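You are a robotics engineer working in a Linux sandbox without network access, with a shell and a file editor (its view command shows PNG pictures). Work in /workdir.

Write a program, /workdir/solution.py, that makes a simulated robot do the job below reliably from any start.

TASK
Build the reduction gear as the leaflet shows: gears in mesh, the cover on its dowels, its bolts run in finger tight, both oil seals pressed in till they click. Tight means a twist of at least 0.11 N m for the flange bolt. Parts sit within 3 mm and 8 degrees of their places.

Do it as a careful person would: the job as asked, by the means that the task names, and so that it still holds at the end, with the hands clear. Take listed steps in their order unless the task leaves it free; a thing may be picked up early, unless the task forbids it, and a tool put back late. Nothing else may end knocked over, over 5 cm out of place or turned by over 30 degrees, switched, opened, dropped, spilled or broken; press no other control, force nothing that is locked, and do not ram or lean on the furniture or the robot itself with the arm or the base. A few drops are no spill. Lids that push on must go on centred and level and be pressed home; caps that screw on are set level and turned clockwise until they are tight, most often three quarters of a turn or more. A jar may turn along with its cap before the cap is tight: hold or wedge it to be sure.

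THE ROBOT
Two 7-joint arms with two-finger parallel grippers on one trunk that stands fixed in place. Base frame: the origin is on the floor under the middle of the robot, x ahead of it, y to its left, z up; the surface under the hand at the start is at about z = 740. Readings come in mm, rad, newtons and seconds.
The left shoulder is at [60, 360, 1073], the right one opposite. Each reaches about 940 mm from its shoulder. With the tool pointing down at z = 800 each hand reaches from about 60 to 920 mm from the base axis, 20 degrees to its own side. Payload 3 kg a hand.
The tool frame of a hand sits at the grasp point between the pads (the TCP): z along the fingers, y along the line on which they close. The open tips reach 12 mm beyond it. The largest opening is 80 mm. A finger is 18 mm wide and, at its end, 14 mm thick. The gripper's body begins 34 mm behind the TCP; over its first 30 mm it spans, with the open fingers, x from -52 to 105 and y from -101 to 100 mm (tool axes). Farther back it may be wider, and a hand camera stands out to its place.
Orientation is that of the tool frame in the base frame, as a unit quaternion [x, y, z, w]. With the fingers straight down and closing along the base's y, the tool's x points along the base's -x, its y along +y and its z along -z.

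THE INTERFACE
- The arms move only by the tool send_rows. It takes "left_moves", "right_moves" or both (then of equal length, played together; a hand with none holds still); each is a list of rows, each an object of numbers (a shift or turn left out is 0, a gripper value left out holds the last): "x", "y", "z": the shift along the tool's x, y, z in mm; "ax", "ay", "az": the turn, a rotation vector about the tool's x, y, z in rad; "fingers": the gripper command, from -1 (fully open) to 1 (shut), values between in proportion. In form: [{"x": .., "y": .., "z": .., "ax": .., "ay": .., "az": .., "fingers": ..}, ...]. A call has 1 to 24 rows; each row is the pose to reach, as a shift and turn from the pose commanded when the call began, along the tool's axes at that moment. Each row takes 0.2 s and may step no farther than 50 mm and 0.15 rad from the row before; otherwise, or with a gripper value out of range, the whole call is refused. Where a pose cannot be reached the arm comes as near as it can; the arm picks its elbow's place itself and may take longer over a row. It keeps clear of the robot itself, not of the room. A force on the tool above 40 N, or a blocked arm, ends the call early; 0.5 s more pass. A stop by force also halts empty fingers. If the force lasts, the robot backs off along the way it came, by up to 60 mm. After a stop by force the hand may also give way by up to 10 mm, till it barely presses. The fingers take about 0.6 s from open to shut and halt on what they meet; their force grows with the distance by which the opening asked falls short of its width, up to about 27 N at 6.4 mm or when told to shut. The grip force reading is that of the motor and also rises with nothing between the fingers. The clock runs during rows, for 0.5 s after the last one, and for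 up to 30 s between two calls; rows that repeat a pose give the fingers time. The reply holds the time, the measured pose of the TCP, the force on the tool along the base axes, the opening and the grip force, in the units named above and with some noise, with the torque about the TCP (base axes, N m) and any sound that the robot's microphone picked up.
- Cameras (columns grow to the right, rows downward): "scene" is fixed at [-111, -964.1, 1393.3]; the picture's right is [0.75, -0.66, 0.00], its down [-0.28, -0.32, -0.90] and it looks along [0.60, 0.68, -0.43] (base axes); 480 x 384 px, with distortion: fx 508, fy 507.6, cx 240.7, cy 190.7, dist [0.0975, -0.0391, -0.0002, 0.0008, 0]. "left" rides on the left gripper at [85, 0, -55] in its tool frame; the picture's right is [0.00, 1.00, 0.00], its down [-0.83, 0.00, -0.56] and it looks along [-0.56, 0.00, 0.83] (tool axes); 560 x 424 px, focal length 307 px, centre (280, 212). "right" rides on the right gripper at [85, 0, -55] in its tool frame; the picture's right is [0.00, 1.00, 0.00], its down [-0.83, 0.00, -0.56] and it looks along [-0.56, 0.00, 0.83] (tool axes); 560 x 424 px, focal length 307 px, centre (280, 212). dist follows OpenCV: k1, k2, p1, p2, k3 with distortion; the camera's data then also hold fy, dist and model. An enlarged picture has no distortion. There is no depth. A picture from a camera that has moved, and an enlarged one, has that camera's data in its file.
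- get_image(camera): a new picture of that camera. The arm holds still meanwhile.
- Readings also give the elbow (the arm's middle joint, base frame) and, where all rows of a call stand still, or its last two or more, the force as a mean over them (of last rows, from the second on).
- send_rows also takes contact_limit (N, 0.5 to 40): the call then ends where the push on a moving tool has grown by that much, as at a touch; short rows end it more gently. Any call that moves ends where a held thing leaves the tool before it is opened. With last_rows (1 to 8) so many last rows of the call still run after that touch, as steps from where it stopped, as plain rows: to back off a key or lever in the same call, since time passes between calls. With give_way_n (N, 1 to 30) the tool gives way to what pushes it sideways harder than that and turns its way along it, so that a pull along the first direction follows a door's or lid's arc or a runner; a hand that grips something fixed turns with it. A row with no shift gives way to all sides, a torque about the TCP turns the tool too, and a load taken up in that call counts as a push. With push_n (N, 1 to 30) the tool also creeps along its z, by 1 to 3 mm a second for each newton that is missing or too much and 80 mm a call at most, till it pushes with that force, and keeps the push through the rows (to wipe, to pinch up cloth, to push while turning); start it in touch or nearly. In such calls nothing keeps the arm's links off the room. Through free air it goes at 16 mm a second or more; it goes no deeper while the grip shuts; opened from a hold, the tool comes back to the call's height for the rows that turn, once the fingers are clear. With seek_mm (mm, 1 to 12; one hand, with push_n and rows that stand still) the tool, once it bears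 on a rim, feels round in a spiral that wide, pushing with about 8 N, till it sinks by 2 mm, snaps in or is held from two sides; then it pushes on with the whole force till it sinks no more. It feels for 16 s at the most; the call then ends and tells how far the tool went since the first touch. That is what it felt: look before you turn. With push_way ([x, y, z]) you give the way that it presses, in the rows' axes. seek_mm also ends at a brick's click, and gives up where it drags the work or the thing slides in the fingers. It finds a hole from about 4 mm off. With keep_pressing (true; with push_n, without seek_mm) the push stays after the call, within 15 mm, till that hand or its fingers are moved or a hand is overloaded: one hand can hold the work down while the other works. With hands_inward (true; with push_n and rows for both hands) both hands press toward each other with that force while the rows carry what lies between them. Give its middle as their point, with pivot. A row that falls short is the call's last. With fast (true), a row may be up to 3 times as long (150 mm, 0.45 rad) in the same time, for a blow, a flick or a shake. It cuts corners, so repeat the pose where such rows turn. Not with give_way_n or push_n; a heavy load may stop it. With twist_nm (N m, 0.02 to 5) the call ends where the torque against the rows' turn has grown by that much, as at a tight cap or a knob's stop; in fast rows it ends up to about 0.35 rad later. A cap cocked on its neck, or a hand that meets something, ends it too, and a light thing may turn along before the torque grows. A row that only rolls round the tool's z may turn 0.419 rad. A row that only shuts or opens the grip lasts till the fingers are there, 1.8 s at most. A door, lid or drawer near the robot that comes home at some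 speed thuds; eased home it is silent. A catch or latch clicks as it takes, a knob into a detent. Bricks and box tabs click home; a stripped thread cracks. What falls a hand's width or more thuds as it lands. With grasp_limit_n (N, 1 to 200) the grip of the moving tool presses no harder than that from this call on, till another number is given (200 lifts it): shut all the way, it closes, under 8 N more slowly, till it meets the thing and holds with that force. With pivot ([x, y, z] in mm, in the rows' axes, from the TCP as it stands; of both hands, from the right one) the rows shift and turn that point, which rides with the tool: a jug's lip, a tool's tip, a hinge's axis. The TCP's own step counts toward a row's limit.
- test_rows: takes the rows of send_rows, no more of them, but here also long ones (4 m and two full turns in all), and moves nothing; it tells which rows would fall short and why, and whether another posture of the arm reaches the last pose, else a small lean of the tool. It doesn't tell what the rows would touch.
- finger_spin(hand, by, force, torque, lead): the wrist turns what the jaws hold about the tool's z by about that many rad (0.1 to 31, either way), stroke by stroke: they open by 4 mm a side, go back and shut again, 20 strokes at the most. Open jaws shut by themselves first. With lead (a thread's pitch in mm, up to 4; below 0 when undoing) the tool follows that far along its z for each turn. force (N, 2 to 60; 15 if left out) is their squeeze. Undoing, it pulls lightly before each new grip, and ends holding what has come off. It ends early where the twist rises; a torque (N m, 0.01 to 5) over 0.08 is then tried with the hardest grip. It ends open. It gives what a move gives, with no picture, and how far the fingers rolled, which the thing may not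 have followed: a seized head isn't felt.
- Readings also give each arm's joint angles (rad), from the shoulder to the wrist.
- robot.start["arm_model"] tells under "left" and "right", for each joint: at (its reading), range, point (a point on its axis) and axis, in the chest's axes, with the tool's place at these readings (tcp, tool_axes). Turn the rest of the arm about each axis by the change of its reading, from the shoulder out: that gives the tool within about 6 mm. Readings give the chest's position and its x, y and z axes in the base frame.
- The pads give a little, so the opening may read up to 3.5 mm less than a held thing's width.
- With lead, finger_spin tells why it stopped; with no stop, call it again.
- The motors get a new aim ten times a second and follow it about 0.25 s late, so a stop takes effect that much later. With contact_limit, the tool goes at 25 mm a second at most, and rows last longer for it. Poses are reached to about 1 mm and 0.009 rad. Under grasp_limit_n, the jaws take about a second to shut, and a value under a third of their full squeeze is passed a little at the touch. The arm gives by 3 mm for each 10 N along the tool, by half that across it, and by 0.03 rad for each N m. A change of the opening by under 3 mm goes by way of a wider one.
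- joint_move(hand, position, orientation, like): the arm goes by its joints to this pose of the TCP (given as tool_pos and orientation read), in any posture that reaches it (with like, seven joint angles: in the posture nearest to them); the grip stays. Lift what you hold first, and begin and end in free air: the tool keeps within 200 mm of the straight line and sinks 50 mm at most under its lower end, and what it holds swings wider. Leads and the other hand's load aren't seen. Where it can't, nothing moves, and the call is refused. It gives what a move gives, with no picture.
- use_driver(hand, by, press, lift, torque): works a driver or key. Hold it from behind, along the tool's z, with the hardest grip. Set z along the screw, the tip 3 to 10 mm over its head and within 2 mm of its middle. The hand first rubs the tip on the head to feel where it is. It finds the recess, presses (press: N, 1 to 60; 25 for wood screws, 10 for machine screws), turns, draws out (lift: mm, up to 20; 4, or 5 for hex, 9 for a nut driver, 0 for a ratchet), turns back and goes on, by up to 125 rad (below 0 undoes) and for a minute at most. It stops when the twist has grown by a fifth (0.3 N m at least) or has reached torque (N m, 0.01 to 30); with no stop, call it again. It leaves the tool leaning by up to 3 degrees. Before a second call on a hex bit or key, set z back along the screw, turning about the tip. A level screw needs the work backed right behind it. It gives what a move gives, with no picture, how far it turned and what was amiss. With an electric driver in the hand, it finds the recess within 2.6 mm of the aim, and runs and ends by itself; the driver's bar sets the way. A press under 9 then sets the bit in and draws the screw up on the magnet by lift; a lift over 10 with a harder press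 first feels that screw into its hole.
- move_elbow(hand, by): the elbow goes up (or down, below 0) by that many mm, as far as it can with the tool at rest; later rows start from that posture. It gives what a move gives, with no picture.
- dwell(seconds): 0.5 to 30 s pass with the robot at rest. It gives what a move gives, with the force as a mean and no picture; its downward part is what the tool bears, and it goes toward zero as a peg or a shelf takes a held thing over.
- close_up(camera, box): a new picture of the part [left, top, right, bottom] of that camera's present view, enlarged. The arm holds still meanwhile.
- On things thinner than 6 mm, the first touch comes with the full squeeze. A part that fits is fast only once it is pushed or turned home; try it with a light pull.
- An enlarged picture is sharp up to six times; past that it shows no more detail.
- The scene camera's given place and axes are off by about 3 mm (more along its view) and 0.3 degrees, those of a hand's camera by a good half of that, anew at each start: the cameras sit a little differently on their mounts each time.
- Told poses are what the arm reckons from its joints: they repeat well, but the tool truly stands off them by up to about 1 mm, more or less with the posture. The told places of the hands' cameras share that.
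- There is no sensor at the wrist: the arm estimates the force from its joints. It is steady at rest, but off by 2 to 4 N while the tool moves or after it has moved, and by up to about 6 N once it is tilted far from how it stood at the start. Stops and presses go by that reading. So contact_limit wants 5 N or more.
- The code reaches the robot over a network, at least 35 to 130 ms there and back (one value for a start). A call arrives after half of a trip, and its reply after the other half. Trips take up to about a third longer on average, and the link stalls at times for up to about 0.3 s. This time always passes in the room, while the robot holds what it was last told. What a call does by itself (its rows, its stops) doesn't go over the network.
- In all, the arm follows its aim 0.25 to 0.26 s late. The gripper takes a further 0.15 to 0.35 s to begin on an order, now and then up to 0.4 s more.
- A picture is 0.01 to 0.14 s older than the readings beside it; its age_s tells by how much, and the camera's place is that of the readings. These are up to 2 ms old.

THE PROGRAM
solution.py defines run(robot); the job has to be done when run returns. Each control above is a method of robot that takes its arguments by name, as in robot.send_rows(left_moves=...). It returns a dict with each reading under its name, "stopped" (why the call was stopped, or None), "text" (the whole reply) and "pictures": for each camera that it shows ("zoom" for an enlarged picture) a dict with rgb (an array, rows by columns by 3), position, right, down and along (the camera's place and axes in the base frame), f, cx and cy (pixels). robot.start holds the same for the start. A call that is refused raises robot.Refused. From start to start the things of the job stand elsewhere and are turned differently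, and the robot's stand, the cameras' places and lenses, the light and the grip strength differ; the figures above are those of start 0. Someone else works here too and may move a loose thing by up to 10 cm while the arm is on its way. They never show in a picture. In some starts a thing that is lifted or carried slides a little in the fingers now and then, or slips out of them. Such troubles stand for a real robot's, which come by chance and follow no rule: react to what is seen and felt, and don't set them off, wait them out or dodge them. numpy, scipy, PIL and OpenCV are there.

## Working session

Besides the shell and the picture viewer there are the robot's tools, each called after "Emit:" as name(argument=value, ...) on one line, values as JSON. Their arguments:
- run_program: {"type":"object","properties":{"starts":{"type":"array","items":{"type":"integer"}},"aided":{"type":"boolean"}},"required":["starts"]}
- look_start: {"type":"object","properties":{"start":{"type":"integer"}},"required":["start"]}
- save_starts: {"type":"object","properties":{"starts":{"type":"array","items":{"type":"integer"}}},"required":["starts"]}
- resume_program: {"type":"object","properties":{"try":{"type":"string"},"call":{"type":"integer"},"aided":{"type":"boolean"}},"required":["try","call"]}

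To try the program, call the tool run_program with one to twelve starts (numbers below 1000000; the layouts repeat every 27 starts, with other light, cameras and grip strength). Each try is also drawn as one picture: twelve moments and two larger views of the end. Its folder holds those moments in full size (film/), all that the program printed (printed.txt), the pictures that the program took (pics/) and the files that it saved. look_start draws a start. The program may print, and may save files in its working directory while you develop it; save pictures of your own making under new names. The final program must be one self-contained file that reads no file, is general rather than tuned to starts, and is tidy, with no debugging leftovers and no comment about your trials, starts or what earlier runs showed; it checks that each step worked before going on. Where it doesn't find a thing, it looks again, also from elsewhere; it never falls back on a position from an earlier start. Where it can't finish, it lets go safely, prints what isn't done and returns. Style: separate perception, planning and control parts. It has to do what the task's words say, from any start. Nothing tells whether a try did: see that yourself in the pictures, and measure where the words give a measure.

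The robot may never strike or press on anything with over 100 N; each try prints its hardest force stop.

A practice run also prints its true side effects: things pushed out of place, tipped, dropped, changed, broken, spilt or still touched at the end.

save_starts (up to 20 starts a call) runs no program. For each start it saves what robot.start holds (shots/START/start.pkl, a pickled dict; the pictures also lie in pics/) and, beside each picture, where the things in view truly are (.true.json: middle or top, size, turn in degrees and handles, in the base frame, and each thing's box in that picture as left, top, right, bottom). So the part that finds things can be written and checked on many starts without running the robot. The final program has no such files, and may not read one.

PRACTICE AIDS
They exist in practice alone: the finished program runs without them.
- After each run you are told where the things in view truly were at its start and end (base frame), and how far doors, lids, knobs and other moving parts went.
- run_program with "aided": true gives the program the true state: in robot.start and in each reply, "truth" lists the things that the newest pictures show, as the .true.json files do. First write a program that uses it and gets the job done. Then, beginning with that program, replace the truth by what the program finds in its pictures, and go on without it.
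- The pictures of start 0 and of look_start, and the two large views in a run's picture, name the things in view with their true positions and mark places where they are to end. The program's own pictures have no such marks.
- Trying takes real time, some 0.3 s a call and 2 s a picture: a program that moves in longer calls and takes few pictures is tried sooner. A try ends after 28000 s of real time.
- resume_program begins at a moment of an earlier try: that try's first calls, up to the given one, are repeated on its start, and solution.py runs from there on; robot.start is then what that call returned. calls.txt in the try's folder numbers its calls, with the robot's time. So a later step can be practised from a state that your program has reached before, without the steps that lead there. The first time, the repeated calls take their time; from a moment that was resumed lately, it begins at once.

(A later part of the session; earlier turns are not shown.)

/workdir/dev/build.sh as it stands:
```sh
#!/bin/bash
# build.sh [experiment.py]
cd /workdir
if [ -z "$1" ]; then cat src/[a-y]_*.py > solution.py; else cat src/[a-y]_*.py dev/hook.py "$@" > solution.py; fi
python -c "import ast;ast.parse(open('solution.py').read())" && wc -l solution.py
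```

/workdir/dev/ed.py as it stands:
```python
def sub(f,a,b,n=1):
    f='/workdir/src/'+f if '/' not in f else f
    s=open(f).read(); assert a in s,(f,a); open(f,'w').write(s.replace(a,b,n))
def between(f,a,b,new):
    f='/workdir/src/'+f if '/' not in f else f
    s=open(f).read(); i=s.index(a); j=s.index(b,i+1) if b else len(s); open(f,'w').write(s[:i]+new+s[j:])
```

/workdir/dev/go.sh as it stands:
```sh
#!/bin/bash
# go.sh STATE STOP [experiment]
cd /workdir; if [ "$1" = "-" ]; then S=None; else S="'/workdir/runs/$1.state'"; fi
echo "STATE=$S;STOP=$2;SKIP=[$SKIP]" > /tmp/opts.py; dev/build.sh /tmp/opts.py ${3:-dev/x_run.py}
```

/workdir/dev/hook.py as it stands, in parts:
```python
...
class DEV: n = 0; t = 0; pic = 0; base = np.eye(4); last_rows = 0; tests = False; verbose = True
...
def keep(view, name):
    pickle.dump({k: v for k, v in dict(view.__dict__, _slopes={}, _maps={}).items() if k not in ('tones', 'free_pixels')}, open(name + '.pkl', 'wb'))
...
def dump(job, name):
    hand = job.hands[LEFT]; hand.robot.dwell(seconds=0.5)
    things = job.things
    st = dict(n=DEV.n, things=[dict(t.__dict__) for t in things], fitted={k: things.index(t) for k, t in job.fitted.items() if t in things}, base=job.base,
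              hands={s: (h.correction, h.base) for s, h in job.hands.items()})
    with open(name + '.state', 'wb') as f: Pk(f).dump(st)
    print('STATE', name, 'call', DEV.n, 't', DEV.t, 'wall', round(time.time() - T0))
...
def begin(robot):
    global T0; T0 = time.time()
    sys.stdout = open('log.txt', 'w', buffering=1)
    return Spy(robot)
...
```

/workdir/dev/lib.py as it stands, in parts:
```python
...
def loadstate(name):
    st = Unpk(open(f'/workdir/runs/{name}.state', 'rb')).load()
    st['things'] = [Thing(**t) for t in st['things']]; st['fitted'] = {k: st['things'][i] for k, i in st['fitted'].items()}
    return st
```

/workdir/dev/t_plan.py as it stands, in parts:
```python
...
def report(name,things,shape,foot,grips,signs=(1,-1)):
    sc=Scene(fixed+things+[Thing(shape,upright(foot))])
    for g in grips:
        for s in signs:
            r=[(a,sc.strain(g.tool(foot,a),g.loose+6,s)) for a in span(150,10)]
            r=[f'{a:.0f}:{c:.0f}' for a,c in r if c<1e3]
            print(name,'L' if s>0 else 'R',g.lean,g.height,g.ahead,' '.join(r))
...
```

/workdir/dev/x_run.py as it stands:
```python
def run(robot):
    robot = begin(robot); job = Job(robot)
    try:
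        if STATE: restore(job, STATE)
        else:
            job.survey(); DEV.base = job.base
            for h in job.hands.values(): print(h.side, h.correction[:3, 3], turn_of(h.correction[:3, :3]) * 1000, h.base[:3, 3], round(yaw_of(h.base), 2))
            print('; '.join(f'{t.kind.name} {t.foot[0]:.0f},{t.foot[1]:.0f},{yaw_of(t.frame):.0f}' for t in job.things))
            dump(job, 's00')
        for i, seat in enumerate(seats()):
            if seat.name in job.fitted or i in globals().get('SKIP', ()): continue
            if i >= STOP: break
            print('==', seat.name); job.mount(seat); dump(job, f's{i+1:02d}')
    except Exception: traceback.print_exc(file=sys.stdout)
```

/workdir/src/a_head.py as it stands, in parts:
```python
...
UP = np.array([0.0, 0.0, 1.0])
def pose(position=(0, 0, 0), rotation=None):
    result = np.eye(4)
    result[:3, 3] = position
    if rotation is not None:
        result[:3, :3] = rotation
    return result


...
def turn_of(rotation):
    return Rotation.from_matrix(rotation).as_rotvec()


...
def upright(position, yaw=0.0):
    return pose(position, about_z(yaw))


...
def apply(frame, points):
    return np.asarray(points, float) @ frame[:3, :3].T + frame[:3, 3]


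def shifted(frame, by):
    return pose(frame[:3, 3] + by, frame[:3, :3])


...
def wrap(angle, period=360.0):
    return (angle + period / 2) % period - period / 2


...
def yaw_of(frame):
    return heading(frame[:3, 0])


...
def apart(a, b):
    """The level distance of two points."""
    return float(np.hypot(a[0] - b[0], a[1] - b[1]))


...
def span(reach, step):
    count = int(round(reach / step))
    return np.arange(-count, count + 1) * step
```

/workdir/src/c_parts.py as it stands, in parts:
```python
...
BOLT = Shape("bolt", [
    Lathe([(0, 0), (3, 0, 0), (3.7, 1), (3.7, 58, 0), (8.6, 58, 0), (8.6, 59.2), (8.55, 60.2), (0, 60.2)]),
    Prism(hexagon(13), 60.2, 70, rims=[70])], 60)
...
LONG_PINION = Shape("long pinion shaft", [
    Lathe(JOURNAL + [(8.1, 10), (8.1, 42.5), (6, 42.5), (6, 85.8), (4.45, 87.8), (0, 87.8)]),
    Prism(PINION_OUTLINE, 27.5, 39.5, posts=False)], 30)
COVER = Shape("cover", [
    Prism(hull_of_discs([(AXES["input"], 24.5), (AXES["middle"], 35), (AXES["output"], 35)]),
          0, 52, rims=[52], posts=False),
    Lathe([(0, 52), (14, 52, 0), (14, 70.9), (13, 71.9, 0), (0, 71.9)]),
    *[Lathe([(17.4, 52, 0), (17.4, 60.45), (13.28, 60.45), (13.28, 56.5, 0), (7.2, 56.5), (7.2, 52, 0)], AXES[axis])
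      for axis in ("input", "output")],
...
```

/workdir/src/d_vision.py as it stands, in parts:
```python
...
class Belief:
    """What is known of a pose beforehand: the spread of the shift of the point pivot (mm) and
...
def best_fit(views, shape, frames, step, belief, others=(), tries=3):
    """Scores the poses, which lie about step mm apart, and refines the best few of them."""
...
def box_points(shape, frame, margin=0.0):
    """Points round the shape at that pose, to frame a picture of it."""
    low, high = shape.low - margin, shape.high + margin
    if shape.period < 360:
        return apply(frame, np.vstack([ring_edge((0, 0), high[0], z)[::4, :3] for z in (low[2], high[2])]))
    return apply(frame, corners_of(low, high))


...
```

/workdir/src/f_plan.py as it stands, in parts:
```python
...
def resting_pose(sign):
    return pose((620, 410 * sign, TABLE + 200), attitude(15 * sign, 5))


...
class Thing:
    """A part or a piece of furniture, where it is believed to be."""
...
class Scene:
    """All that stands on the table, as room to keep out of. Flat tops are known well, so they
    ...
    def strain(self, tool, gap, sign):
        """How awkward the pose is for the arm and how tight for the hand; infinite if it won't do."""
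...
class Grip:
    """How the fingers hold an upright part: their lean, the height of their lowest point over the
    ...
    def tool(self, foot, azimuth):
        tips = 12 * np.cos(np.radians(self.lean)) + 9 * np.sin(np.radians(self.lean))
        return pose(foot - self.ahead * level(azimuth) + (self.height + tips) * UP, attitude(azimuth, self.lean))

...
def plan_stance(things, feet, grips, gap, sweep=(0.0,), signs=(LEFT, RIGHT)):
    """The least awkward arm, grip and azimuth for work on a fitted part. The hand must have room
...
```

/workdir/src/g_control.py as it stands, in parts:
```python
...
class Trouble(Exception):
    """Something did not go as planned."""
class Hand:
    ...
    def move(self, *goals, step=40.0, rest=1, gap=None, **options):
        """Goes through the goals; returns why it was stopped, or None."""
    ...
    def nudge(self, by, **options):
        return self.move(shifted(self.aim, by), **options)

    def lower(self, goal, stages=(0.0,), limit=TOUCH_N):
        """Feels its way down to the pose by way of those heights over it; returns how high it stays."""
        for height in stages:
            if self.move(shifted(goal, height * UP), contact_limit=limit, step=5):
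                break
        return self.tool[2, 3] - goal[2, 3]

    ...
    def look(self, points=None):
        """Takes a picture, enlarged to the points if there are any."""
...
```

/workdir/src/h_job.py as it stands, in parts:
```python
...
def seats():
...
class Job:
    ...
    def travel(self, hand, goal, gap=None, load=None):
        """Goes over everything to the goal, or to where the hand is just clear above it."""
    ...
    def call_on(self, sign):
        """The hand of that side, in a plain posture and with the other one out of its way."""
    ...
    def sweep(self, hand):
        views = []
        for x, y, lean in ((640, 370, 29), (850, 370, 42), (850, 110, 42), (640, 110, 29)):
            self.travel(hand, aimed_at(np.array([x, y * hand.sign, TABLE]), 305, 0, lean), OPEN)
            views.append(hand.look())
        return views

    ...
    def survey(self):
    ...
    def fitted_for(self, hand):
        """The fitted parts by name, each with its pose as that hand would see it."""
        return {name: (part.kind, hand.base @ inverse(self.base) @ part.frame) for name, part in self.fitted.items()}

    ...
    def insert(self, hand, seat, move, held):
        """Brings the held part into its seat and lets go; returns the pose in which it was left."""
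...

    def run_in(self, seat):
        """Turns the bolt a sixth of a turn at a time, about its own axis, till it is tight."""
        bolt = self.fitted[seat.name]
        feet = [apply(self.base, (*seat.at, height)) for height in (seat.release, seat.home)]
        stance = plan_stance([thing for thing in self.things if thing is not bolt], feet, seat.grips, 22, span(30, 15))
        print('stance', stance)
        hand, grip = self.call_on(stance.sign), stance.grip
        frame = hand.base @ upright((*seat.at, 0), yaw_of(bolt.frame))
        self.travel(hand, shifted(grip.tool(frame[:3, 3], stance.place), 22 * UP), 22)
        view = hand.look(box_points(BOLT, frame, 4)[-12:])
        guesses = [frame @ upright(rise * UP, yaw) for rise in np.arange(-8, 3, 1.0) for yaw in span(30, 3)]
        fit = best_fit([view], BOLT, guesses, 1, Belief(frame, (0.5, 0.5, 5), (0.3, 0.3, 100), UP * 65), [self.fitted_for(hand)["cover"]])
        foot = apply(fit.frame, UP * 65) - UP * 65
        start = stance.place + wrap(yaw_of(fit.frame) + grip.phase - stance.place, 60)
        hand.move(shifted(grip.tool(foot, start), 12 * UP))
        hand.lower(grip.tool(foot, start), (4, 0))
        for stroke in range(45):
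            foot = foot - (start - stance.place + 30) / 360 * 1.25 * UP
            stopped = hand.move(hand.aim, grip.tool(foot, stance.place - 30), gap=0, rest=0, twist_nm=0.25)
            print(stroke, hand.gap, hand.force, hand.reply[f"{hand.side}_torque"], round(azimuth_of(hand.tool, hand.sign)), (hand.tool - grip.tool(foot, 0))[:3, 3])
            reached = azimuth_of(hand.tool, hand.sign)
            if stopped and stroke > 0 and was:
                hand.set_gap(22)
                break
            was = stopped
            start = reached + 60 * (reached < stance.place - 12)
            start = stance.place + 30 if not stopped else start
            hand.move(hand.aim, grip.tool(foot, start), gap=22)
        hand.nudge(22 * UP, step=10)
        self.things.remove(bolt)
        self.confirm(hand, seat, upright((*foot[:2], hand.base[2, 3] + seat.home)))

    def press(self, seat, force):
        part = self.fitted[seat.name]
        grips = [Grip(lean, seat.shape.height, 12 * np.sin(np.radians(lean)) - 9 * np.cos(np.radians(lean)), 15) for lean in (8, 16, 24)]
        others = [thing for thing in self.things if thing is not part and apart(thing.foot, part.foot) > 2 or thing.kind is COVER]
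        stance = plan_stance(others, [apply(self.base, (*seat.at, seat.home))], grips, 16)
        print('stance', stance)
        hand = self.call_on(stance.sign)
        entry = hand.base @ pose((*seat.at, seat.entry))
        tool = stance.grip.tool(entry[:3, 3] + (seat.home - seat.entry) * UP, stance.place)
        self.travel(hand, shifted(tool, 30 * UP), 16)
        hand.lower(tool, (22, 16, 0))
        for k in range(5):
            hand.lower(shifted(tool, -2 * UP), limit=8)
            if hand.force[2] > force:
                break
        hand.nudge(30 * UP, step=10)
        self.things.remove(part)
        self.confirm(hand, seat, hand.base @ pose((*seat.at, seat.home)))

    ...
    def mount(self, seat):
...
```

```bash
cd /workdir; python - <<'E'
import sys; sys.path.insert(0,'dev')
from ed import *
between('h_job.py','    def run_in(self, seat):','    def press(self','''    def run_in(self, seat):
        """Turns the bolt about its own axis, a sixth of a turn at a time, till the fingers slide on it."""
        bolt = self.fitted[seat.name]
        feet = [apply(self.base, (*seat.at, height)) for height in (seat.release, seat.home)]
        stance = plan_stance([thing for thing in self.things if thing is not bolt], feet, seat.grips, 22, span(40, 20))
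        print('stance', stance)
        hand, grip, middle = self.call_on(stance.sign), stance.grip, stance.place
        frame, resisted = hand.base @ upright((*seat.at, 0), yaw_of(bolt.frame)), False
        self.travel(hand, shifted(grip.tool(frame[:3, 3], middle), 22 * UP), 22)
        for attempt in range(6):
            view = hand.look(box_points(BOLT, frame, 4)[-12:])
            guesses = [frame @ upright(rise * UP, yaw) for rise in np.arange(-8, 3, 1.0) for yaw in span(30, 3)]
            fit = best_fit([view], BOLT, guesses, 1, Belief(frame, (0.5, 0.5, 5), (0.3, 0.3, 100), UP * 65), [self.fitted_for(hand)["cover"]])
            foot, floor = apply(fit.frame, UP * 65) - UP * 65, hand.base[2, 3] + seat.home
            seated = resisted and foot[2] < floor + 1.5
            start = middle + 8 + wrap(yaw_of(fit.frame) + grip.phase - middle - 8, 60)
            hand.move(shifted(grip.tool(foot, start), 12 * UP))
            hand.lower(grip.tool(foot, start), (4, 0))
            for stroke in range(36):
                end = start - 18 if seated else middle - 30
                foot[2] = max(foot[2] - (start - end) / 360 * 1.25, floor)
                resisted = hand.move(hand.aim, grip.tool(foot, end), gap=0, rest=0, twist_nm=0.3) or hand.gap > 12.8
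                if resisted or stroke % 8 == 0: print('   ', stroke, seated, hand.gap, hand.force, hand.reply[f"{hand.side}_torque"], (hand.tool - grip.tool(foot, 0))[:3, 3])
                if resisted or seated:
                    break
                start = middle + 30
                hand.move(hand.aim, grip.tool(foot, start), gap=22)
            hand.move(hand.aim, shifted(hand.aim, 22 * UP), gap=22, step=10)
            if seated and resisted:
                return
        raise Trouble(f"the {seat.name} does not get tight")

''')
E
cat > dev/x_stat.py <<'E'
def run(robot):
    robot = begin(robot); job = Job(robot)
    job.survey(); DEV.base = job.base
    for h in job.hands.values(): print(h.side, h.correction[:3, 3], turn_of(h.correction[:3, :3]) * 1000, h.base[:3, 3], round(yaw_of(h.base), 2))
    print('; '.join(f'{t.kind.name} {t.foot[0]:.0f},{t.foot[1]:.0f},{yaw_of(t.frame):.0f}' for t in job.things))
    dump(job, 's00'); fails = 0
    for i, seat in enumerate(seats()):
        if i in SKIP or i >= STOP: continue
        print('==', seat.name)
        try: job.mount(seat); dump(job, f's{i+1:02d}')
        except Exception as e:
            print('FAILED', seat.name, repr(e)); fails += 1
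            if fails > 3: return
            hand = max(job.hands.values(), key=lambda h: apart(h.tool[:3, 3], resting_pose(h.sign)[:3, 3]))
            try:
                hand.nudge(40 * UP, step=15)
                keep(hand.look(), f'drop{i}_0')
                if hand.gap > 3 and hand.reply[hand.side + '_gripper_force'] > 4: return
                for k, v in enumerate(job.sweep(hand)): keep(v, f'drop{i}_{k+1}')
            except Exception: traceback.print_exc(file=sys.stdout); return
E
cat > dev/t_stance.py <<'E'
from lib import *
st=loadstate('026_start0/s15');B=st['base']
things=st['things']+[Thing(LONG_PINION,B@pose((0,38.3,-5)))]
for seat in seats()[15:18]:
    feet=[apply(B,(*seat.at,h)) for h in (seat.release,seat.home)]
    for sw in (span(30,15),span(40,20)): print(seat.name,plan_stance(things,feet,seat.grips,22,sw))
    things.append(Thing(BOLT,upright(feet[1])))
E
cd dev; python t_stance.py
```

```text
right bolt Move(strain=np.float64(25.74071698585266), part=None, sign=-1.0, grip=Grip(lean=10, height=61.5, ahead=0, width=13, phase=90, pitch=60), pick=None, place=np.int64(-65), stop=None)
right bolt None
near bolt Move(strain=np.float64(12.945543270136568), part=None, sign=-1.0, grip=Grip(lean=10, height=61.5, ahead=0, width=13, phase=90, pitch=60), pick=None, place=np.int64(10), stop=None)
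near bolt Move(strain=np.float64(30.27062207138223), part=None, sign=1.0, grip=Grip(lean=28, height=61.5, ahead=0, width=13, phase=90, pitch=60), pick=None, place=np.int64(10), stop=None)
far bolt None
far bolt None
```

```bash
cd /workdir; cat > dev/t_stance.py <<'E'
from lib import *
st=loadstate('026_start0/s15');B=st['base']
things=st['things']+[Thing(LONG_PINION,B@pose((0,38.3,-5)))]
for seat in seats()[15:18]:
    feet=[apply(B,(*seat.at,h)) for h in (seat.release,seat.home)]
    sc=Scene(things)
    for gap in (22,19):
      for lean in (10,20,28):
        g=Grip(lean,61.5,0,13)
        for s in (1,-1):
            r=[(a,max(sc.strain(g.tool(f,a),gap,s) for f in feet)) for a in span(150,5)]
            r=[(a,c) for a,c in r if c<1e3]
            if r: print(seat.name,gap,lean,s,' '.join(f'{a:.0f}:{c:.0f}' for a,c in r))
    things.append(Thing(BOLT,upright(feet[1])))
print([ (b.half,b.top,b.at) for b in COVER.blocks])
E
cd dev; python t_stance.py
```

```text
right bolt 22 10 -1 -100:35 -95:26 -90:20 -85:16 -80:15 -75:15 -70:15 -65:15 -60:14 -55:14 -50:14 -45:14 -40:13 -35:15 -30:27 0:35 40:29 45:13 50:7
right bolt 22 20 1 -60:31 -55:27 -50:24 -45:22 -40:20 -35:29 0:56
right bolt 22 20 -1 -80:27 -75:17 -70:12 -65:14 -60:14 -55:14 -50:14 -45:14 -40:13 -35:22 0:35 35:34 40:34 45:23 50:10
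right bolt 22 28 1 -60:15 -55:16 -50:15 -45:15 -40:24 0:38
right bolt 22 28 -1 -75:28 -70:16 -65:12 -60:14 -55:14 -50:14 -45:14 -40:22 0:35 30:32 35:24 40:19 45:13 50:12
right bolt 19 10 -1 -100:35 -95:28 -90:22 -85:18 -80:16 -75:15 -70:15 -65:15 -60:14 -55:14 -50:14 -45:14 -40:13 -35:13 -30:23 -10:29 -5:21 0:19 5:21 10:25 15:34 35:34 40:22 45:10 50:10
right bolt 19 20 1 -60:31 -55:27 -50:24 -45:22 -40:20 -35:30 -10:40 -5:37 0:40
right bolt 19 20 -1 -80:30 -75:20 -70:15 -65:14 -60:14 -55:14 -50:14 -45:14 -40:13 -35:24 -10:28 -5:21 0:19 5:21 10:25 15:33 30:34 35:34 40:30 45:19 50:12
right bolt 19 28 1 -60:16 -55:16 -50:15 -45:15 -40:24 -10:31 -5:24 0:22 5:25 10:33 15:45
right bolt 19 28 -1 -75:31 -70:18 -65:15 -60:14 -55:14 -50:14 -45:14 -40:22 -10:29 -5:21 0:19 5:21 10:25 15:30 20:32 25:29 30:24 35:21 40:15 45:13 50:13
near bolt 22 10 1 -25:23 -20:8 -15:6 -10:6 -5:6 0:6 5:6 10:7 15:9 20:13 25:13 30:13 35:13 40:14 45:14 50:24
near bolt 22 10 -1 -25:24 -20:9 -15:7 -10:7 -5:6 0:6 5:6 10:7 15:9 20:13 25:13 30:13 35:13 40:13 45:13 50:24
near bolt 22 20 1 -30:34 -25:32 -20:18 -15:8 -10:8 -5:8 0:8 5:8 10:8 15:13 20:13 25:13 30:13 35:13 40:14 45:19 50:34 55:36
near bolt 22 20 -1 -30:35 -25:33 -20:19 -15:8 -10:8 -5:8 0:8 5:8 10:8 15:13 20:13 25:13 30:13 35:13 40:13 45:18 50:33 55:35
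near bolt 22 28 1 -30:24 -25:16 -20:10 -15:9 -10:9 -5:9 0:9 5:9 10:12 15:13 20:13 25:13 30:13 35:13 40:14 45:14 50:17 55:26
near bolt 22 28 -1 -30:25 -25:17 -20:11 -15:10 -10:10 -5:10 0:10 5:10 10:12 15:13 20:13 25:13 30:13 35:13 40:13 45:13 50:16 55:25
near bolt 19 10 1 -25:23 -20:8 -15:8 -10:8 -5:8 0:8 5:8 10:9 15:9 20:12 25:13 30:13 35:13 40:14 45:14 50:24
near bolt 19 10 -1 -25:24 -20:9 -15:9 -10:9 -5:9 0:9 5:9 10:9 15:9 20:12 25:13 30:13 35:13 40:13 45:13 50:24
near bolt 19 20 1 -30:34 -25:32 -20:18 -15:11 -10:11 -5:11 0:11 5:11 10:11 15:12 20:13 25:13 30:13 35:13 40:14 45:19 50:34 55:36
near bolt 19 20 -1 -30:35 -25:33 -20:19 -15:12 -10:12 -5:12 0:12 5:12 10:12 15:12 20:13 25:13 30:13 35:13 40:13 45:18 50:33 55:35
near bolt 19 28 1 -35:35 -30:24 -25:16 -20:12 -15:12 -10:12 -5:12 0:12 5:12 10:12 15:13 20:13 25:13 30:13 35:13 40:14 45:14 50:17 55:26 60:37
near bolt 19 28 -1 -35:36 -30:25 -25:17 -20:13 -15:13 -10:13 -5:13 0:13 5:13 10:13 15:13 20:13 25:13 30:13 35:13 40:13 45:13 50:16 55:25 60:36
far bolt 22 10 1 -30:56 -25:51 -20:40
far bolt 22 20 1 -55:13 -50:13 -45:18 -40:27 -20:24 -15:12 -10:12 -5:12 0:12 5:12 10:12 15:13 20:16 25:20 30:27
far bolt 22 20 -1 10:34 15:31 20:30 25:29 30:29 35:39
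far bolt 22 28 1 -55:22 -50:13 -45:18 -40:29 -20:26 -15:16 -10:12 -5:12 0:12 5:11 10:12 15:13 20:13 25:13 30:22
far bolt 22 28 -1 -15:36 -10:23 -5:18 0:15 5:12 10:12 15:13 20:13 25:13 30:20
far bolt 19 10 1 -30:46 -25:41 -20:34
far bolt 19 20 1 -55:13 -50:13 -45:13 -40:14 -35:24 -30:28 -25:25 -20:16 -15:12 -10:12 -5:12 0:12 5:12 10:12 15:13 20:16 25:20 30:27
far bolt 19 20 -1 10:34 15:31 20:30 25:29 30:29 35:37
far bolt 19 28 1 -55:23 -50:13 -45:13 -40:16 -35:24 -30:28 -25:26 -20:20 -15:12 -10:12 -5:12 0:12 5:12 10:12 15:13 20:13 25:13 30:22 35:43
far bolt 19 28 -1 -15:32 -10:23 -5:18 0:15 5:13 10:13 15:13 20:13 25:13 30:21 35:36
[(array([34.99, 68.02]), 52, array([ 0.01, -5.25])), ((np.float64(14.0), np.float64(14.0)), np.float64(71.9), (0.0, 0.0)), ((np.float64(17.4), np.float64(17.4)), np.float64(60.45), (0.0, 38.3)), ((np.float64(17.4), np.float64(17.4)), np.float64(60.45), (0.0, -38.3)), ((np.float64(9.35), np.float64(9.35)), np.float64(52.0), (0.0, -82.3)), ((np.float64(9.35), np.float64(9.35)), np.float64(52.0), (-37.5, 30.0)), ((np.float64(9.35), np.float64(9.35)), np.float64(52.0), (37.5, 30.0)), ((np.float64(9.4), np.float64(9.4)), np.float64(13.4), (0.0, 71.5)), ((np.float64(9.4), np.float64(9.4)), np.float64(13.4), (-44.0, -20.0))]
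```

```bash
cd /workdir; python - <<'E'
import sys; sys.path.insert(0,'dev')
from ed import *
sub('h_job.py','seat.grips, 22, span(40, 20))','seat.grips, 19, span(35, 5))')
sub('h_job.py','middle), 22 * UP), 22)','middle), 22 * UP), 19)')
sub('h_job.py','start = middle + 8 + wrap(yaw_of(fit.frame) + grip.phase - middle - 8, 60)','start = middle + min(10 + wrap(yaw_of(fit.frame) + grip.phase - middle - 10, 60), 35)')
sub('h_job.py','end = start - 18 if seated else middle - 30','end = max(start - 18, middle - 35) if seated else middle - 30')
sub('h_job.py','grip.tool(foot, start), gap=22)','grip.tool(foot, start), gap=19)')
sub('h_job.py','22 * UP), gap=22, step=10)','22 * UP), gap=19, step=10)')
E
cat > dev/t_stance.py <<'E'
from lib import *
st=loadstate('026_start0/s15');B=st['base']
things=st['things']+[Thing(LONG_PINION,B@pose((0,38.3,-5)))]
for seat in seats()[15:18]:
    feet=[apply(B,(*seat.at,h)) for h in (seat.release,seat.home)]
    print(seat.name,plan_stance(things,feet,seat.grips,19,span(35,5)))
    things.append(Thing(BOLT,upright(feet[1])))
E
(cd dev; python t_stance.py); dev/go.sh - 20 dev/x_stat.py
```

```text
right bolt Move(strain=np.float64(35.24500360696022), part=None, sign=-1.0, grip=Grip(lean=10, height=61.5, ahead=0, width=13, phase=90, pitch=60), pick=None, place=np.int64(-65), stop=None)
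near bolt Move(strain=np.float64(21.764258268682866), part=None, sign=1.0, grip=Grip(lean=28, height=61.5, ahead=0, width=13, phase=90, pitch=60), pick=None, place=np.int64(10), stop=None)
far bolt Move(strain=np.float64(30.843971916176265), part=None, sign=1.0, grip=Grip(lean=20, height=61.5, ahead=0, width=13, phase=90, pitch=60), pick=None, place=np.int64(-20), stop=None)
1691 solution.py
```

Emit:
run_program(starts=[27,28,29,30,31,32,33,34])

```text
start 27: the program ran to its end; ended at 1313 s after 689 calls; force stops 0; side effects: none; picture: runs/027_start27/film.png
truly, at the start (base frame, mm): shaft bearing middle [620.0, 62.0, 745.0], turned -61.0 degrees; shaft bearing middle [682.0, 181.0, 745.0], turned -107.0 degrees; shaft bearing middle [765.0, 180.0, 745.0], turned -81.0 degrees; shaft bearing middle [700.0, 246.0, 745.0], turned -123.0 degrees; shaft bearing middle [587.0, 311.0, 745.0], turned -123.0 degrees; shaft bearing middle [625.0, 213.0, 745.0], turned -109.0 degrees; long pinion shaft middle [826.0, 296.0, 788.0], turned -86.0 degrees; short pinion shaft middle [835.0, 173.0, 771.0], turned -86.0 degrees; output shaft middle [830.0, 235.0, 788.0], turned -86.0 degrees; large gear middle [680.0, 426.0, 747.0], turned -55.0 degrees; large gear middle [858.0, 432.0, 747.0], turned -112.0 degrees; spacer sleeve middle [868.0, -373.0, 747.0], turned -71.0 degrees; gear cover middle [828.0, -247.0, 776.0], turned -88.0 degrees; dowel pin middle [683.0, -183.0, 758.0], turned -85.0 degrees; dowel pin middle [687.0, -226.0, 758.0], turned -85.0 degrees; flange bolt middle [729.0, -294.0, 779.0], turned -119.0 degrees
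truly, at the end (base frame, mm): shaft bearing middle [790.0, -38.0, 764.0], turned -129.0 degrees; shaft bearing middle [790.0, -38.0, 807.0], turned -132.0 degrees; shaft bearing middle [790.0, 38.0, 764.0], turned -37.0 degrees; shaft bearing middle [790.0, 0.0, 807.0], turned -176.0 degrees; shaft bearing middle [790.0, 38.0, 807.0], turned -144.0 degrees; shaft bearing middle [790.0, 0.0, 764.0], turned -121.0 degrees; long pinion shaft middle [790.0, 39.0, 803.0], turned -111.0 degrees; short pinion shaft middle [790.0, 0.0, 786.0], turned -117.0 degrees; output shaft middle [790.0, -38.0, 803.0], turned -105.0 degrees; gear cover middle [787.0, -6.0, 800.0], turned -90.0 degrees; flange bolt middle [790.0, -82.0, 792.0], turned -59.0 degrees; flange bolt middle [753.0, 30.0, 792.0], turned -44.0 degrees; flange bolt middle [828.0, 30.0, 792.0], turned -52.0 degrees; oil seal middle [790.0, 38.0, 826.0], turned -42.0 degrees; oil seal middle [790.0, -38.0, 826.0], turned -47.0 degrees; bolt holder middle [706.0, -336.0, 757.0], turned -119.0 degrees

start 28: the program ran to its end; ended at 1250 s after 674 calls; force stops 0; side effects: none; picture: runs/027_start28/film.png
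truly, at the start (base frame, mm): shaft bearing middle [621.0, 152.0, 745.0], turned -70.0 degrees; shaft bearing middle [727.0, 171.0, 745.0], turned -79.0 degrees; shaft bearing middle [570.0, 205.0, 745.0], turned -95.0 degrees; shaft bearing middle [705.0, 247.0, 745.0], turned -88.0 degrees; shaft bearing middle [631.0, 303.0, 745.0], turned -59.0 degrees; shaft bearing middle [704.0, 328.0, 745.0], turned -84.0 degrees; long pinion shaft middle [791.0, 318.0, 788.0], turned -81.0 degrees; short pinion shaft middle [810.0, 196.0, 771.0], turned -81.0 degrees; output shaft middle [801.0, 257.0, 788.0], turned -81.0 degrees; large gear middle [709.0, 403.0, 747.0], turned -84.0 degrees; large gear middle [929.0, 427.0, 747.0], turned -88.0 degrees; spacer sleeve middle [706.0, -260.0, 747.0], turned -70.0 degrees; gear cover middle [869.0, -271.0, 776.0], turned -94.0 degrees; dowel pin middle [627.0, -69.0, 758.0], turned -83.0 degrees; dowel pin middle [632.0, -113.0, 758.0], turned -83.0 degrees; flange bolt middle [724.0, -323.0, 779.0], turned -84.0 degrees
truly, at the end (base frame, mm): shaft bearing middle [790.0, 0.0, 764.0], turned -73.0 degrees; shaft bearing middle [790.0, -38.0, 764.0], turned -119.0 degrees; shaft bearing middle [790.0, 38.0, 807.0], turned -121.0 degrees; shaft bearing middle [790.0, -38.0, 807.0], turned -118.0 degrees; shaft bearing middle [790.0, 38.0, 764.0], turned -27.0 degrees; shaft bearing middle [790.0, 0.0, 807.0], turned -145.0 degrees; long pinion shaft middle [790.0, 38.0, 803.0], turned -92.0 degrees; short pinion shaft middle [790.0, 0.0, 786.0], turned -116.0 degrees; output shaft middle [790.0, -38.0, 803.0], turned -101.0 degrees; large gear middle [790.0, -38.0, 779.0], turned -161.0 degrees; gear cover middle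 [787.0, -5.0, 800.0], turned -90.0 degrees; dowel pin middle [790.0, 72.0, 764.0], turned -121.0 degrees; dowel pin middle [746.0, -20.0, 764.0], turned -102.0 degrees; flange bolt middle [828.0, 30.0, 792.0], turned 7.0 degrees; flange bolt middle [753.0, 30.0, 792.0], turned 13.0 degrees; oil seal middle [790.0, 39.0, 826.0], turned -58.0 degrees

start 29: the program ran to its end; ended at 1237 s after 650 calls; force stops 0; side effects: none; picture: runs/027_start29/film.png
truly, at the start (base frame, mm): shaft bearing middle [671.0, 158.0, 745.0], turned -70.0 degrees; shaft bearing middle [650.0, 100.0, 745.0], turned -79.0 degrees; shaft bearing middle [594.0, 199.0, 745.0], turned -95.0 degrees; shaft bearing middle [669.0, 250.0, 745.0], turned -98.0 degrees; shaft bearing middle [615.0, 285.0, 745.0], turned -100.0 degrees; shaft bearing middle [688.0, 316.0, 745.0], turned -85.0 degrees; long pinion shaft middle [798.0, 313.0, 788.0], turned -69.0 degrees; short pinion shaft middle [842.0, 197.0, 771.0], turned -69.0 degrees; output shaft middle [820.0, 255.0, 788.0], turned -69.0 degrees; large gear middle [682.0, 397.0, 747.0], turned -107.0 degrees; large gear middle [797.0, 398.0, 747.0], turned -94.0 degrees; spacer sleeve middle [827.0, -424.0, 747.0], turned -87.0 degrees; gear cover middle [842.0, -253.0, 776.0], turned -83.0 degrees; dowel pin middle [671.0, -176.0, 758.0], turned -125.0 degrees; dowel pin middle [646.0, -212.0, 758.0], turned -125.0 degrees; flange bolt middle [690.0, -326.0, 779.0], turned -97.0 degrees
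truly, at the end (base frame, mm): shaft bearing middle [671.0, 161.0, 745.0], turned -68.0 degrees; shaft bearing middle [790.0, 38.0, 807.0], turned -81.0 degrees; shaft bearing middle [790.0, 0.0, 807.0], turned -142.0 degrees; shaft bearing middle [790.0, 38.0, 764.0], turned -61.0 degrees; shaft bearing middle [790.0, 0.0, 764.0], turned -110.0 degrees; long pinion shaft middle [790.0, 38.0, 803.0], turned -92.0 degrees; short pinion shaft middle [790.0, 0.0, 786.0], turned -57.0 degrees; output shaft middle [790.0, -39.0, 803.0], turned -92.0 degrees; large gear middle [790.0, -39.0, 779.0], turned 88.0 degrees; large gear middle [790.0, 0.0, 794.0], turned -117.0 degrees; spacer sleeve middle [790.0, -39.0, 794.0], turned -73.0 degrees; gear cover middle [786.0, -5.0, 800.0], turned -90.0 degrees; dowel pin middle [746.0, -20.0, 764.0], turned -144.0 degrees; dowel pin middle [790.0, 71.0, 764.0], turned -89.0 degrees; flange bolt middle [827.0, 30.0, 792.0], turned -12.0 degrees; flange bolt middle [753.0, 30.0, 792.0], turned 16.0 degrees

start 30: the program ran to its end; ended at 447 s after 311 calls; force stops 0; side effects: none; picture: runs/027_start30/film.png
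truly, at the start (base frame, mm): shaft bearing middle [630.0, 64.0, 745.0], turned -88.0 degrees; shaft bearing middle [672.0, 134.0, 745.0], turned -118.0 degrees; shaft bearing middle [658.0, 253.0, 745.0], turned -88.0 degrees; shaft bearing middle [636.0, 200.0, 745.0], turned -79.0 degrees; shaft bearing middle [592.0, 275.0, 745.0], turned -82.0 degrees; shaft bearing middle [704.0, 324.0, 745.0], turned -117.0 degrees; long pinion shaft middle [813.0, 286.0, 788.0], turned -92.0 degrees; short pinion shaft middle [809.0, 162.0, 771.0], turned -92.0 degrees; output shaft middle [811.0, 224.0, 788.0], turned -92.0 degrees; large gear middle [629.0, 426.0, 747.0], turned -92.0 degrees; large gear middle [838.0, 421.0, 747.0], turned -69.0 degrees; spacer sleeve middle [855.0, -424.0, 747.0], turned -91.0 degrees; gear cover middle [865.0, -270.0, 776.0], turned -93.0 degrees; dowel pin middle [620.0, -170.0, 758.0], turned -93.0 degrees; dowel pin middle [618.0, -214.0, 758.0], turned -93.0 degrees; flange bolt middle [739.0, -335.0, 779.0], turned -90.0 degrees
truly, at the end (base frame, mm): shaft bearing middle [790.0, 38.0, 764.0], turned -33.0 degrees; shaft bearing middle [790.0, -38.0, 807.0], turned -136.0 degrees; shaft bearing middle [790.0, 38.0, 807.0], turned -101.0 degrees; shaft bearing middle [790.0, 0.0, 807.0], turned -127.0 degrees; shaft bearing middle [790.0, -38.0, 764.0], turned -127.0 degrees; shaft bearing middle [790.0, 0.0, 764.0], turned -141.0 degrees; long pinion shaft middle [790.0, 38.0, 803.0], turned -112.0 degrees; short pinion shaft middle [790.0, 0.0, 786.0], turned -117.0 degrees; output shaft middle [790.0, -38.0, 803.0], turned -110.0 degrees; gear cover middle [787.0, -5.0, 800.0], turned -90.0 degrees; dowel pin middle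 [620.0, -170.0, 758.0], turned -93.0 degrees; dowel pin middle [618.0, -214.0, 758.0], turned -93.0 degrees; flange bolt middle [739.0, -335.0, 779.0], turned -90.0 degrees; flange bolt middle [739.0, -383.0, 779.0], turned -90.0 degrees; flange bolt middle [738.0, -431.0, 779.0], turned -90.0 degrees; oil seal middle [705.0, -177.0, 745.0], turned -112.0 degrees

start 31: the program ran to its end; ended at 472 s after 336 calls; force stops 0; side effects: none; picture: runs/027_start31/film.png
truly, at the start (base frame, mm): shaft bearing middle [632.0, 142.0, 745.0], turned -120.0 degrees; shaft bearing middle [615.0, 84.0, 745.0], turned -101.0 degrees; shaft bearing middle [640.0, 212.0, 745.0], turned -111.0 degrees; shaft bearing middle [707.0, 175.0, 745.0], turned -115.0 degrees; shaft bearing middle [618.0, 301.0, 745.0], turned -75.0 degrees; shaft bearing middle [699.0, 235.0, 745.0], turned -71.0 degrees; long pinion shaft middle [796.0, 303.0, 788.0], turned -73.0 degrees; short pinion shaft middle [832.0, 185.0, 771.0], turned -73.0 degrees; output shaft middle [814.0, 244.0, 788.0], turned -73.0 degrees; large gear middle [669.0, 371.0, 747.0], turned -73.0 degrees; large gear middle [875.0, 444.0, 747.0], turned -82.0 degrees; spacer sleeve middle [873.0, -370.0, 747.0], turned -101.0 degrees; gear cover middle [844.0, -243.0, 776.0], turned -104.0 degrees; dowel pin middle [579.0, -129.0, 758.0], turned -76.0 degrees; dowel pin middle [589.0, -172.0, 758.0], turned -76.0 degrees; flange bolt middle [703.0, -266.0, 779.0], turned -96.0 degrees
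truly, at the end (base frame, mm): shaft bearing middle [658.0, 108.0, 745.0], turned -125.0 degrees; shaft bearing middle [790.0, -39.0, 764.0], turned -118.0 degrees; shaft bearing middle [790.0, 38.0, 764.0], turned -120.0 degrees; shaft bearing middle [790.0, -1.0, 807.0], turned -163.0 degrees; shaft bearing middle [790.0, 38.0, 807.0], turned -88.0 degrees; shaft bearing middle [790.0, -39.0, 802.0], turned -102.0 degrees; long pinion shaft middle [790.0, 38.0, 803.0], turned -92.0 degrees; short pinion shaft middle [790.0, -1.0, 785.0], turned -117.0 degrees; output shaft middle [790.0, -39.0, 803.0], turned -90.0 degrees; large gear middle [790.0, -1.0, 794.0], turned -115.0 degrees; large gear middle [790.0, -39.0, 780.0], turned -91.0 degrees; spacer sleeve middle [873.0, -370.0, 747.0], turned -101.0 degrees; gear cover middle [848.0, -244.0, 776.0], turned -105.0 degrees; dowel pin middle [746.0, -20.0, 764.0], turned -99.0 degrees; dowel pin middle [790.0, 72.0, 764.0], turned -47.0 degrees; flange bolt middle [703.0, -266.0, 779.0], turned -96.0 degrees

start 32: the program ran to its end; ended at 187 s after 118 calls; force stops 0; side effects: gb dowel is still touched; picture: runs/027_start32/film.png
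truly, at the start (base frame, mm): shaft bearing middle [666.0, 92.0, 745.0], turned -97.0 degrees; shaft bearing middle [697.0, 162.0, 745.0], turned -88.0 degrees; shaft bearing middle [582.0, 94.0, 745.0], turned -86.0 degrees; shaft bearing middle [644.0, 172.0, 745.0], turned -71.0 degrees; shaft bearing middle [586.0, 312.0, 745.0], turned -104.0 degrees; shaft bearing middle [685.0, 234.0, 745.0], turned -54.0 degrees; long pinion shaft middle [817.0, 317.0, 788.0], turned -98.0 degrees; short pinion shaft middle [799.0, 195.0, 771.0], turned -98.0 degrees; output shaft middle [808.0, 256.0, 788.0], turned -98.0 degrees; large gear middle [613.0, 405.0, 747.0], turned -101.0 degrees; large gear middle [904.0, 415.0, 747.0], turned -79.0 degrees; spacer sleeve middle [825.0, -401.0, 747.0], turned -109.0 degrees; gear cover middle [865.0, -247.0, 776.0], turned -98.0 degrees; dowel pin middle [626.0, -134.0, 758.0], turned -117.0 degrees; dowel pin middle [606.0, -173.0, 758.0], turned -117.0 degrees; flange bolt middle [676.0, -296.0, 779.0], turned -74.0 degrees
truly, at the end (base frame, mm): shaft bearing middle [790.0, -39.0, 764.0], turned -115.0 degrees; shaft bearing middle [697.0, 162.0, 745.0], turned -88.0 degrees; shaft bearing middle [641.0, 68.0, 745.0], turned -73.0 degrees; shaft bearing middle [644.0, 172.0, 745.0], turned -71.0 degrees; shaft bearing middle [790.0, 38.0, 764.0], turned -124.0 degrees; shaft bearing middle [685.0, 234.0, 745.0], turned -54.0 degrees; long pinion shaft middle [817.0, 317.0, 788.0], turned -98.0 degrees; short pinion shaft middle [799.0, 195.0, 771.0], turned -98.0 degrees; output shaft middle [808.0, 256.0, 788.0], turned -98.0 degrees; large gear middle [613.0, 405.0, 747.0], turned -101.0 degrees; large gear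 middle [904.0, 415.0, 747.0], turned -79.0 degrees; gear cover middle [865.0, -247.0, 776.0], turned -98.0 degrees; dowel pin middle [708.0, -29.0, 811.0], turned -102.0 degrees; flange bolt middle [703.0, -388.0, 779.0], turned -74.0 degrees; dowel holder middle [615.0, -154.0, 746.0], turned -117.0 degrees; shaft holder middle [808.0, 256.0, 747.0], turned -98.0 degrees

start 33: the program ran to its end; ended at 1856 s after 852 calls; force stops 0; side effects: none; picture: runs/027_start33/film.png
truly, at the start (base frame, mm): shaft bearing middle [609.0, 153.0, 745.0], turned -97.0 degrees; shaft bearing middle [630.0, 95.0, 745.0], turned -109.0 degrees; shaft bearing middle [707.0, 153.0, 745.0], turned -85.0 degrees; shaft bearing middle [691.0, 225.0, 745.0], turned -115.0 degrees; shaft bearing middle [569.0, 217.0, 745.0], turned -92.0 degrees; shaft bearing middle [725.0, 299.0, 745.0], turned -90.0 degrees; long pinion shaft middle [807.0, 315.0, 788.0], turned -72.0 degrees; short pinion shaft middle [845.0, 197.0, 771.0], turned -72.0 degrees; output shaft middle [826.0, 256.0, 788.0], turned -72.0 degrees; large gear middle [625.0, 389.0, 747.0], turned -127.0 degrees; large gear middle [832.0, 442.0, 747.0], turned -112.0 degrees; spacer sleeve middle [874.0, -410.0, 747.0], turned -104.0 degrees; gear cover middle [842.0, -264.0, 776.0], turned -82.0 degrees; dowel pin middle [681.0, -181.0, 758.0], turned -62.0 degrees; dowel pin middle [701.0, -220.0, 758.0], turned -62.0 degrees; flange bolt middle [735.0, -315.0, 779.0], turned -100.0 degrees
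truly, at the end (base frame, mm): shaft bearing middle [790.0, 0.0, 764.0], turned -103.0 degrees; shaft bearing middle [790.0, 38.0, 764.0], turned -52.0 degrees; shaft bearing middle [790.0, -38.0, 807.0], turned -107.0 degrees; shaft bearing middle [790.0, 38.0, 807.0], turned -123.0 degrees; shaft bearing middle [790.0, -38.0, 764.0], turned -136.0 degrees; shaft bearing middle [790.0, 0.0, 807.0], turned -151.0 degrees; long pinion shaft middle [790.0, 38.0, 803.0], turned -81.0 degrees; output shaft middle [790.0, -38.0, 803.0], turned -92.0 degrees; large gear middle [790.0, 0.0, 794.0], turned -177.0 degrees; gear cover middle [787.0, -5.0, 800.0], turned -90.0 degrees; flange bolt middle [828.0, 30.0, 792.0], turned 1.0 degrees; flange bolt middle [753.0, 30.0, 792.0], turned 14.0 degrees; flange bolt middle [790.0, -82.0, 792.0], turned -3.0 degrees; oil seal middle [790.0, 39.0, 826.0], turned -62.0 degrees; oil seal middle [790.0, -38.0, 826.0], turned -42.0 degrees; bolt holder middle [727.0, -362.0, 757.0], turned -100.0 degrees

start 34: the program ran to its end; ended at 1303 s after 693 calls; force stops 0; side effects: none; picture: runs/027_start34/film.png
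truly, at the start (base frame, mm): shaft bearing middle [582.0, 28.0, 745.0], turned -121.0 degrees; shaft bearing middle [666.0, 120.0, 745.0], turned -123.0 degrees; shaft bearing middle [671.0, 186.0, 745.0], turned -119.0 degrees; shaft bearing middle [604.0, 120.0, 745.0], turned -128.0 degrees; shaft bearing middle [673.0, 342.0, 745.0], turned -100.0 degrees; shaft bearing middle [603.0, 293.0, 745.0], turned -59.0 degrees; long pinion shaft middle [883.0, 289.0, 788.0], turned -118.0 degrees; short pinion shaft middle [824.0, 180.0, 771.0], turned -118.0 degrees; output shaft middle [853.0, 235.0, 788.0], turned -118.0 degrees; large gear middle [688.0, 437.0, 747.0], turned -82.0 degrees; large gear middle [845.0, 421.0, 747.0], turned -111.0 degrees; spacer sleeve middle [691.0, -304.0, 747.0], turned -83.0 degrees; gear cover middle [888.0, -251.0, 776.0], turned -95.0 degrees; dowel pin middle [694.0, -157.0, 758.0], turned -100.0 degrees; dowel pin middle [686.0, -200.0, 758.0], turned -100.0 degrees; flange bolt middle [782.0, -241.0, 779.0], turned -101.0 degrees
truly, at the end (base frame, mm): shaft bearing middle [790.0, -38.0, 764.0], turned 171.0 degrees; shaft bearing middle [790.0, 0.0, 764.0], turned -129.0 degrees; shaft bearing middle [790.0, 39.0, 764.0], turned -75.0 degrees; shaft bearing middle [790.0, 38.0, 807.0], turned -130.0 degrees; shaft bearing middle [790.0, 0.0, 807.0], turned -160.0 degrees; shaft bearing middle [790.0, -38.0, 807.0], turned -87.0 degrees; long pinion shaft middle [790.0, 39.0, 803.0], turned -131.0 degrees; short pinion shaft middle [790.0, 0.0, 786.0], turned -135.0 degrees; output shaft middle [790.0, -38.0, 803.0], turned -138.0 degrees; gear cover middle [787.0, -5.0, 800.0], turned -90.0 degrees; flange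 bolt middle [753.0, 30.0, 792.0], turned -47.0 degrees; flange bolt middle [828.0, 30.0, 792.0], turned -55.0 degrees; flange bolt middle [790.0, -82.0, 792.0], turned -4.0 degrees; oil seal middle [789.0, 39.0, 826.0], turned -20.0 degrees; oil seal middle [790.0, -38.0, 826.0], turned 6.0 degrees; shaft holder middle [853.0, 235.0, 747.0], turned -119.0 degrees
```

```bash
cd /workdir; for s in 27 28 29 30 31 32 33 34; do echo "#### $s"; grep -E "^==|FAILED|heard|stopped|^[a-z ]+: |Error" runs/027_start$s/log.txt | grep -v "the torque grew" | awk '/^==/{h=$0;next}{if(h){print h;h=""}print}' | cut -c1-200; tail -1 runs/027_start$s/log.txt; done
```

```text
#### 27
== sleeve
sleeve: the fingers met something beside the sleeve
== output seal
    [652 send_rows t=1265.6] heard: snap
== input seal
    [681 send_rows t=1305.6] heard: snap
STATE s20 call 689 t 1313.3 wall 2413
#### 28
== lower input bearing
lower input bearing: the bearing is not where it was
== output seal
    [637 send_rows t=1202.1] heard: snap | stopped in row 2 (right hand): touch
== input seal
    [667 send_rows t=1243.4] heard: snap | stopped in row 2 (left hand): touch
STATE s20 call 674 t 1250.1 wall 2269
#### 29
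== upper output bearing
    [273 send_rows t=395.4] stopped in row 7 (left hand): the held thing left the tool; the commanded pose is now the measured one
FAILED upper output bearing Trouble('the left hand was stopped on its way')
== output seal
    [612 send_rows t=1187.0] heard: snap
== input seal
    [642 send_rows t=1229.4] heard: snap | stopped in row 5 (left hand): touch
STATE s20 call 650 t 1237.2 wall 2291
#### 30
== left dowel
FAILED left dowel IndexError('list index out of range')
== near dowel
FAILED near dowel IndexError('list index out of range')
== right bolt
FAILED right bolt IndexError('list index out of range')
== near bolt
FAILED near bolt IndexError('list index out of range')
FAILED near bolt IndexError('list index out of range')
#### 31
== lower middle bearing
    [50 send_rows t=92.8] stopped in row 9 (left hand): the held thing left the tool; the commanded pose is now the measured one
FAILED lower middle bearing Trouble('the left hand was stopped on its way')
== sleeve
FAILED sleeve Trouble('no arm can bring the sleeve to its place')
== cover
    [307 send_rows t=435.4] stopped in row 8 (right hand): the held thing left the tool; the commanded pose is now the measured one
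FAILED cover Trouble('the right hand was stopped on its way')
== right bolt
FAILED right bolt KeyError('cover')
FAILED right bolt KeyError('cover')
#### 32
== lower middle bearing
    [50 send_rows t=96.6] stopped in row 9 (left hand): the held thing left the tool; the commanded pose is now the measured one
FAILED lower middle bearing Trouble('the left hand was stopped on its way')
== left dowel
FAILED left dowel Trouble('the right hand was stopped on its way')
  117 move right z 62.0 err [ -1.2  -0.8 -32.1] F [ 0.  -1.3 -2.9] T [-0.04, -0.13, 0.03] gap 6.8 {}
#### 33
== output seal
    [814 send_rows t=1807.1] heard: snap
== input seal
    [844 send_rows t=1848.1] heard: snap | stopped in row 5 (left hand): touch
STATE s20 call 852 t 1855.7 wall 3640
#### 34
== output seal
    [643 send_rows t=1236.1] heard: snap
== input seal
input seal: the seal is not where it was
    [685 send_rows t=1295.1] heard: snap | stopped in row 5 (left hand): touch
    [691 send_rows t=1301.4] heard: pop
STATE s20 call 693 t 1302.6 wall 2412
```

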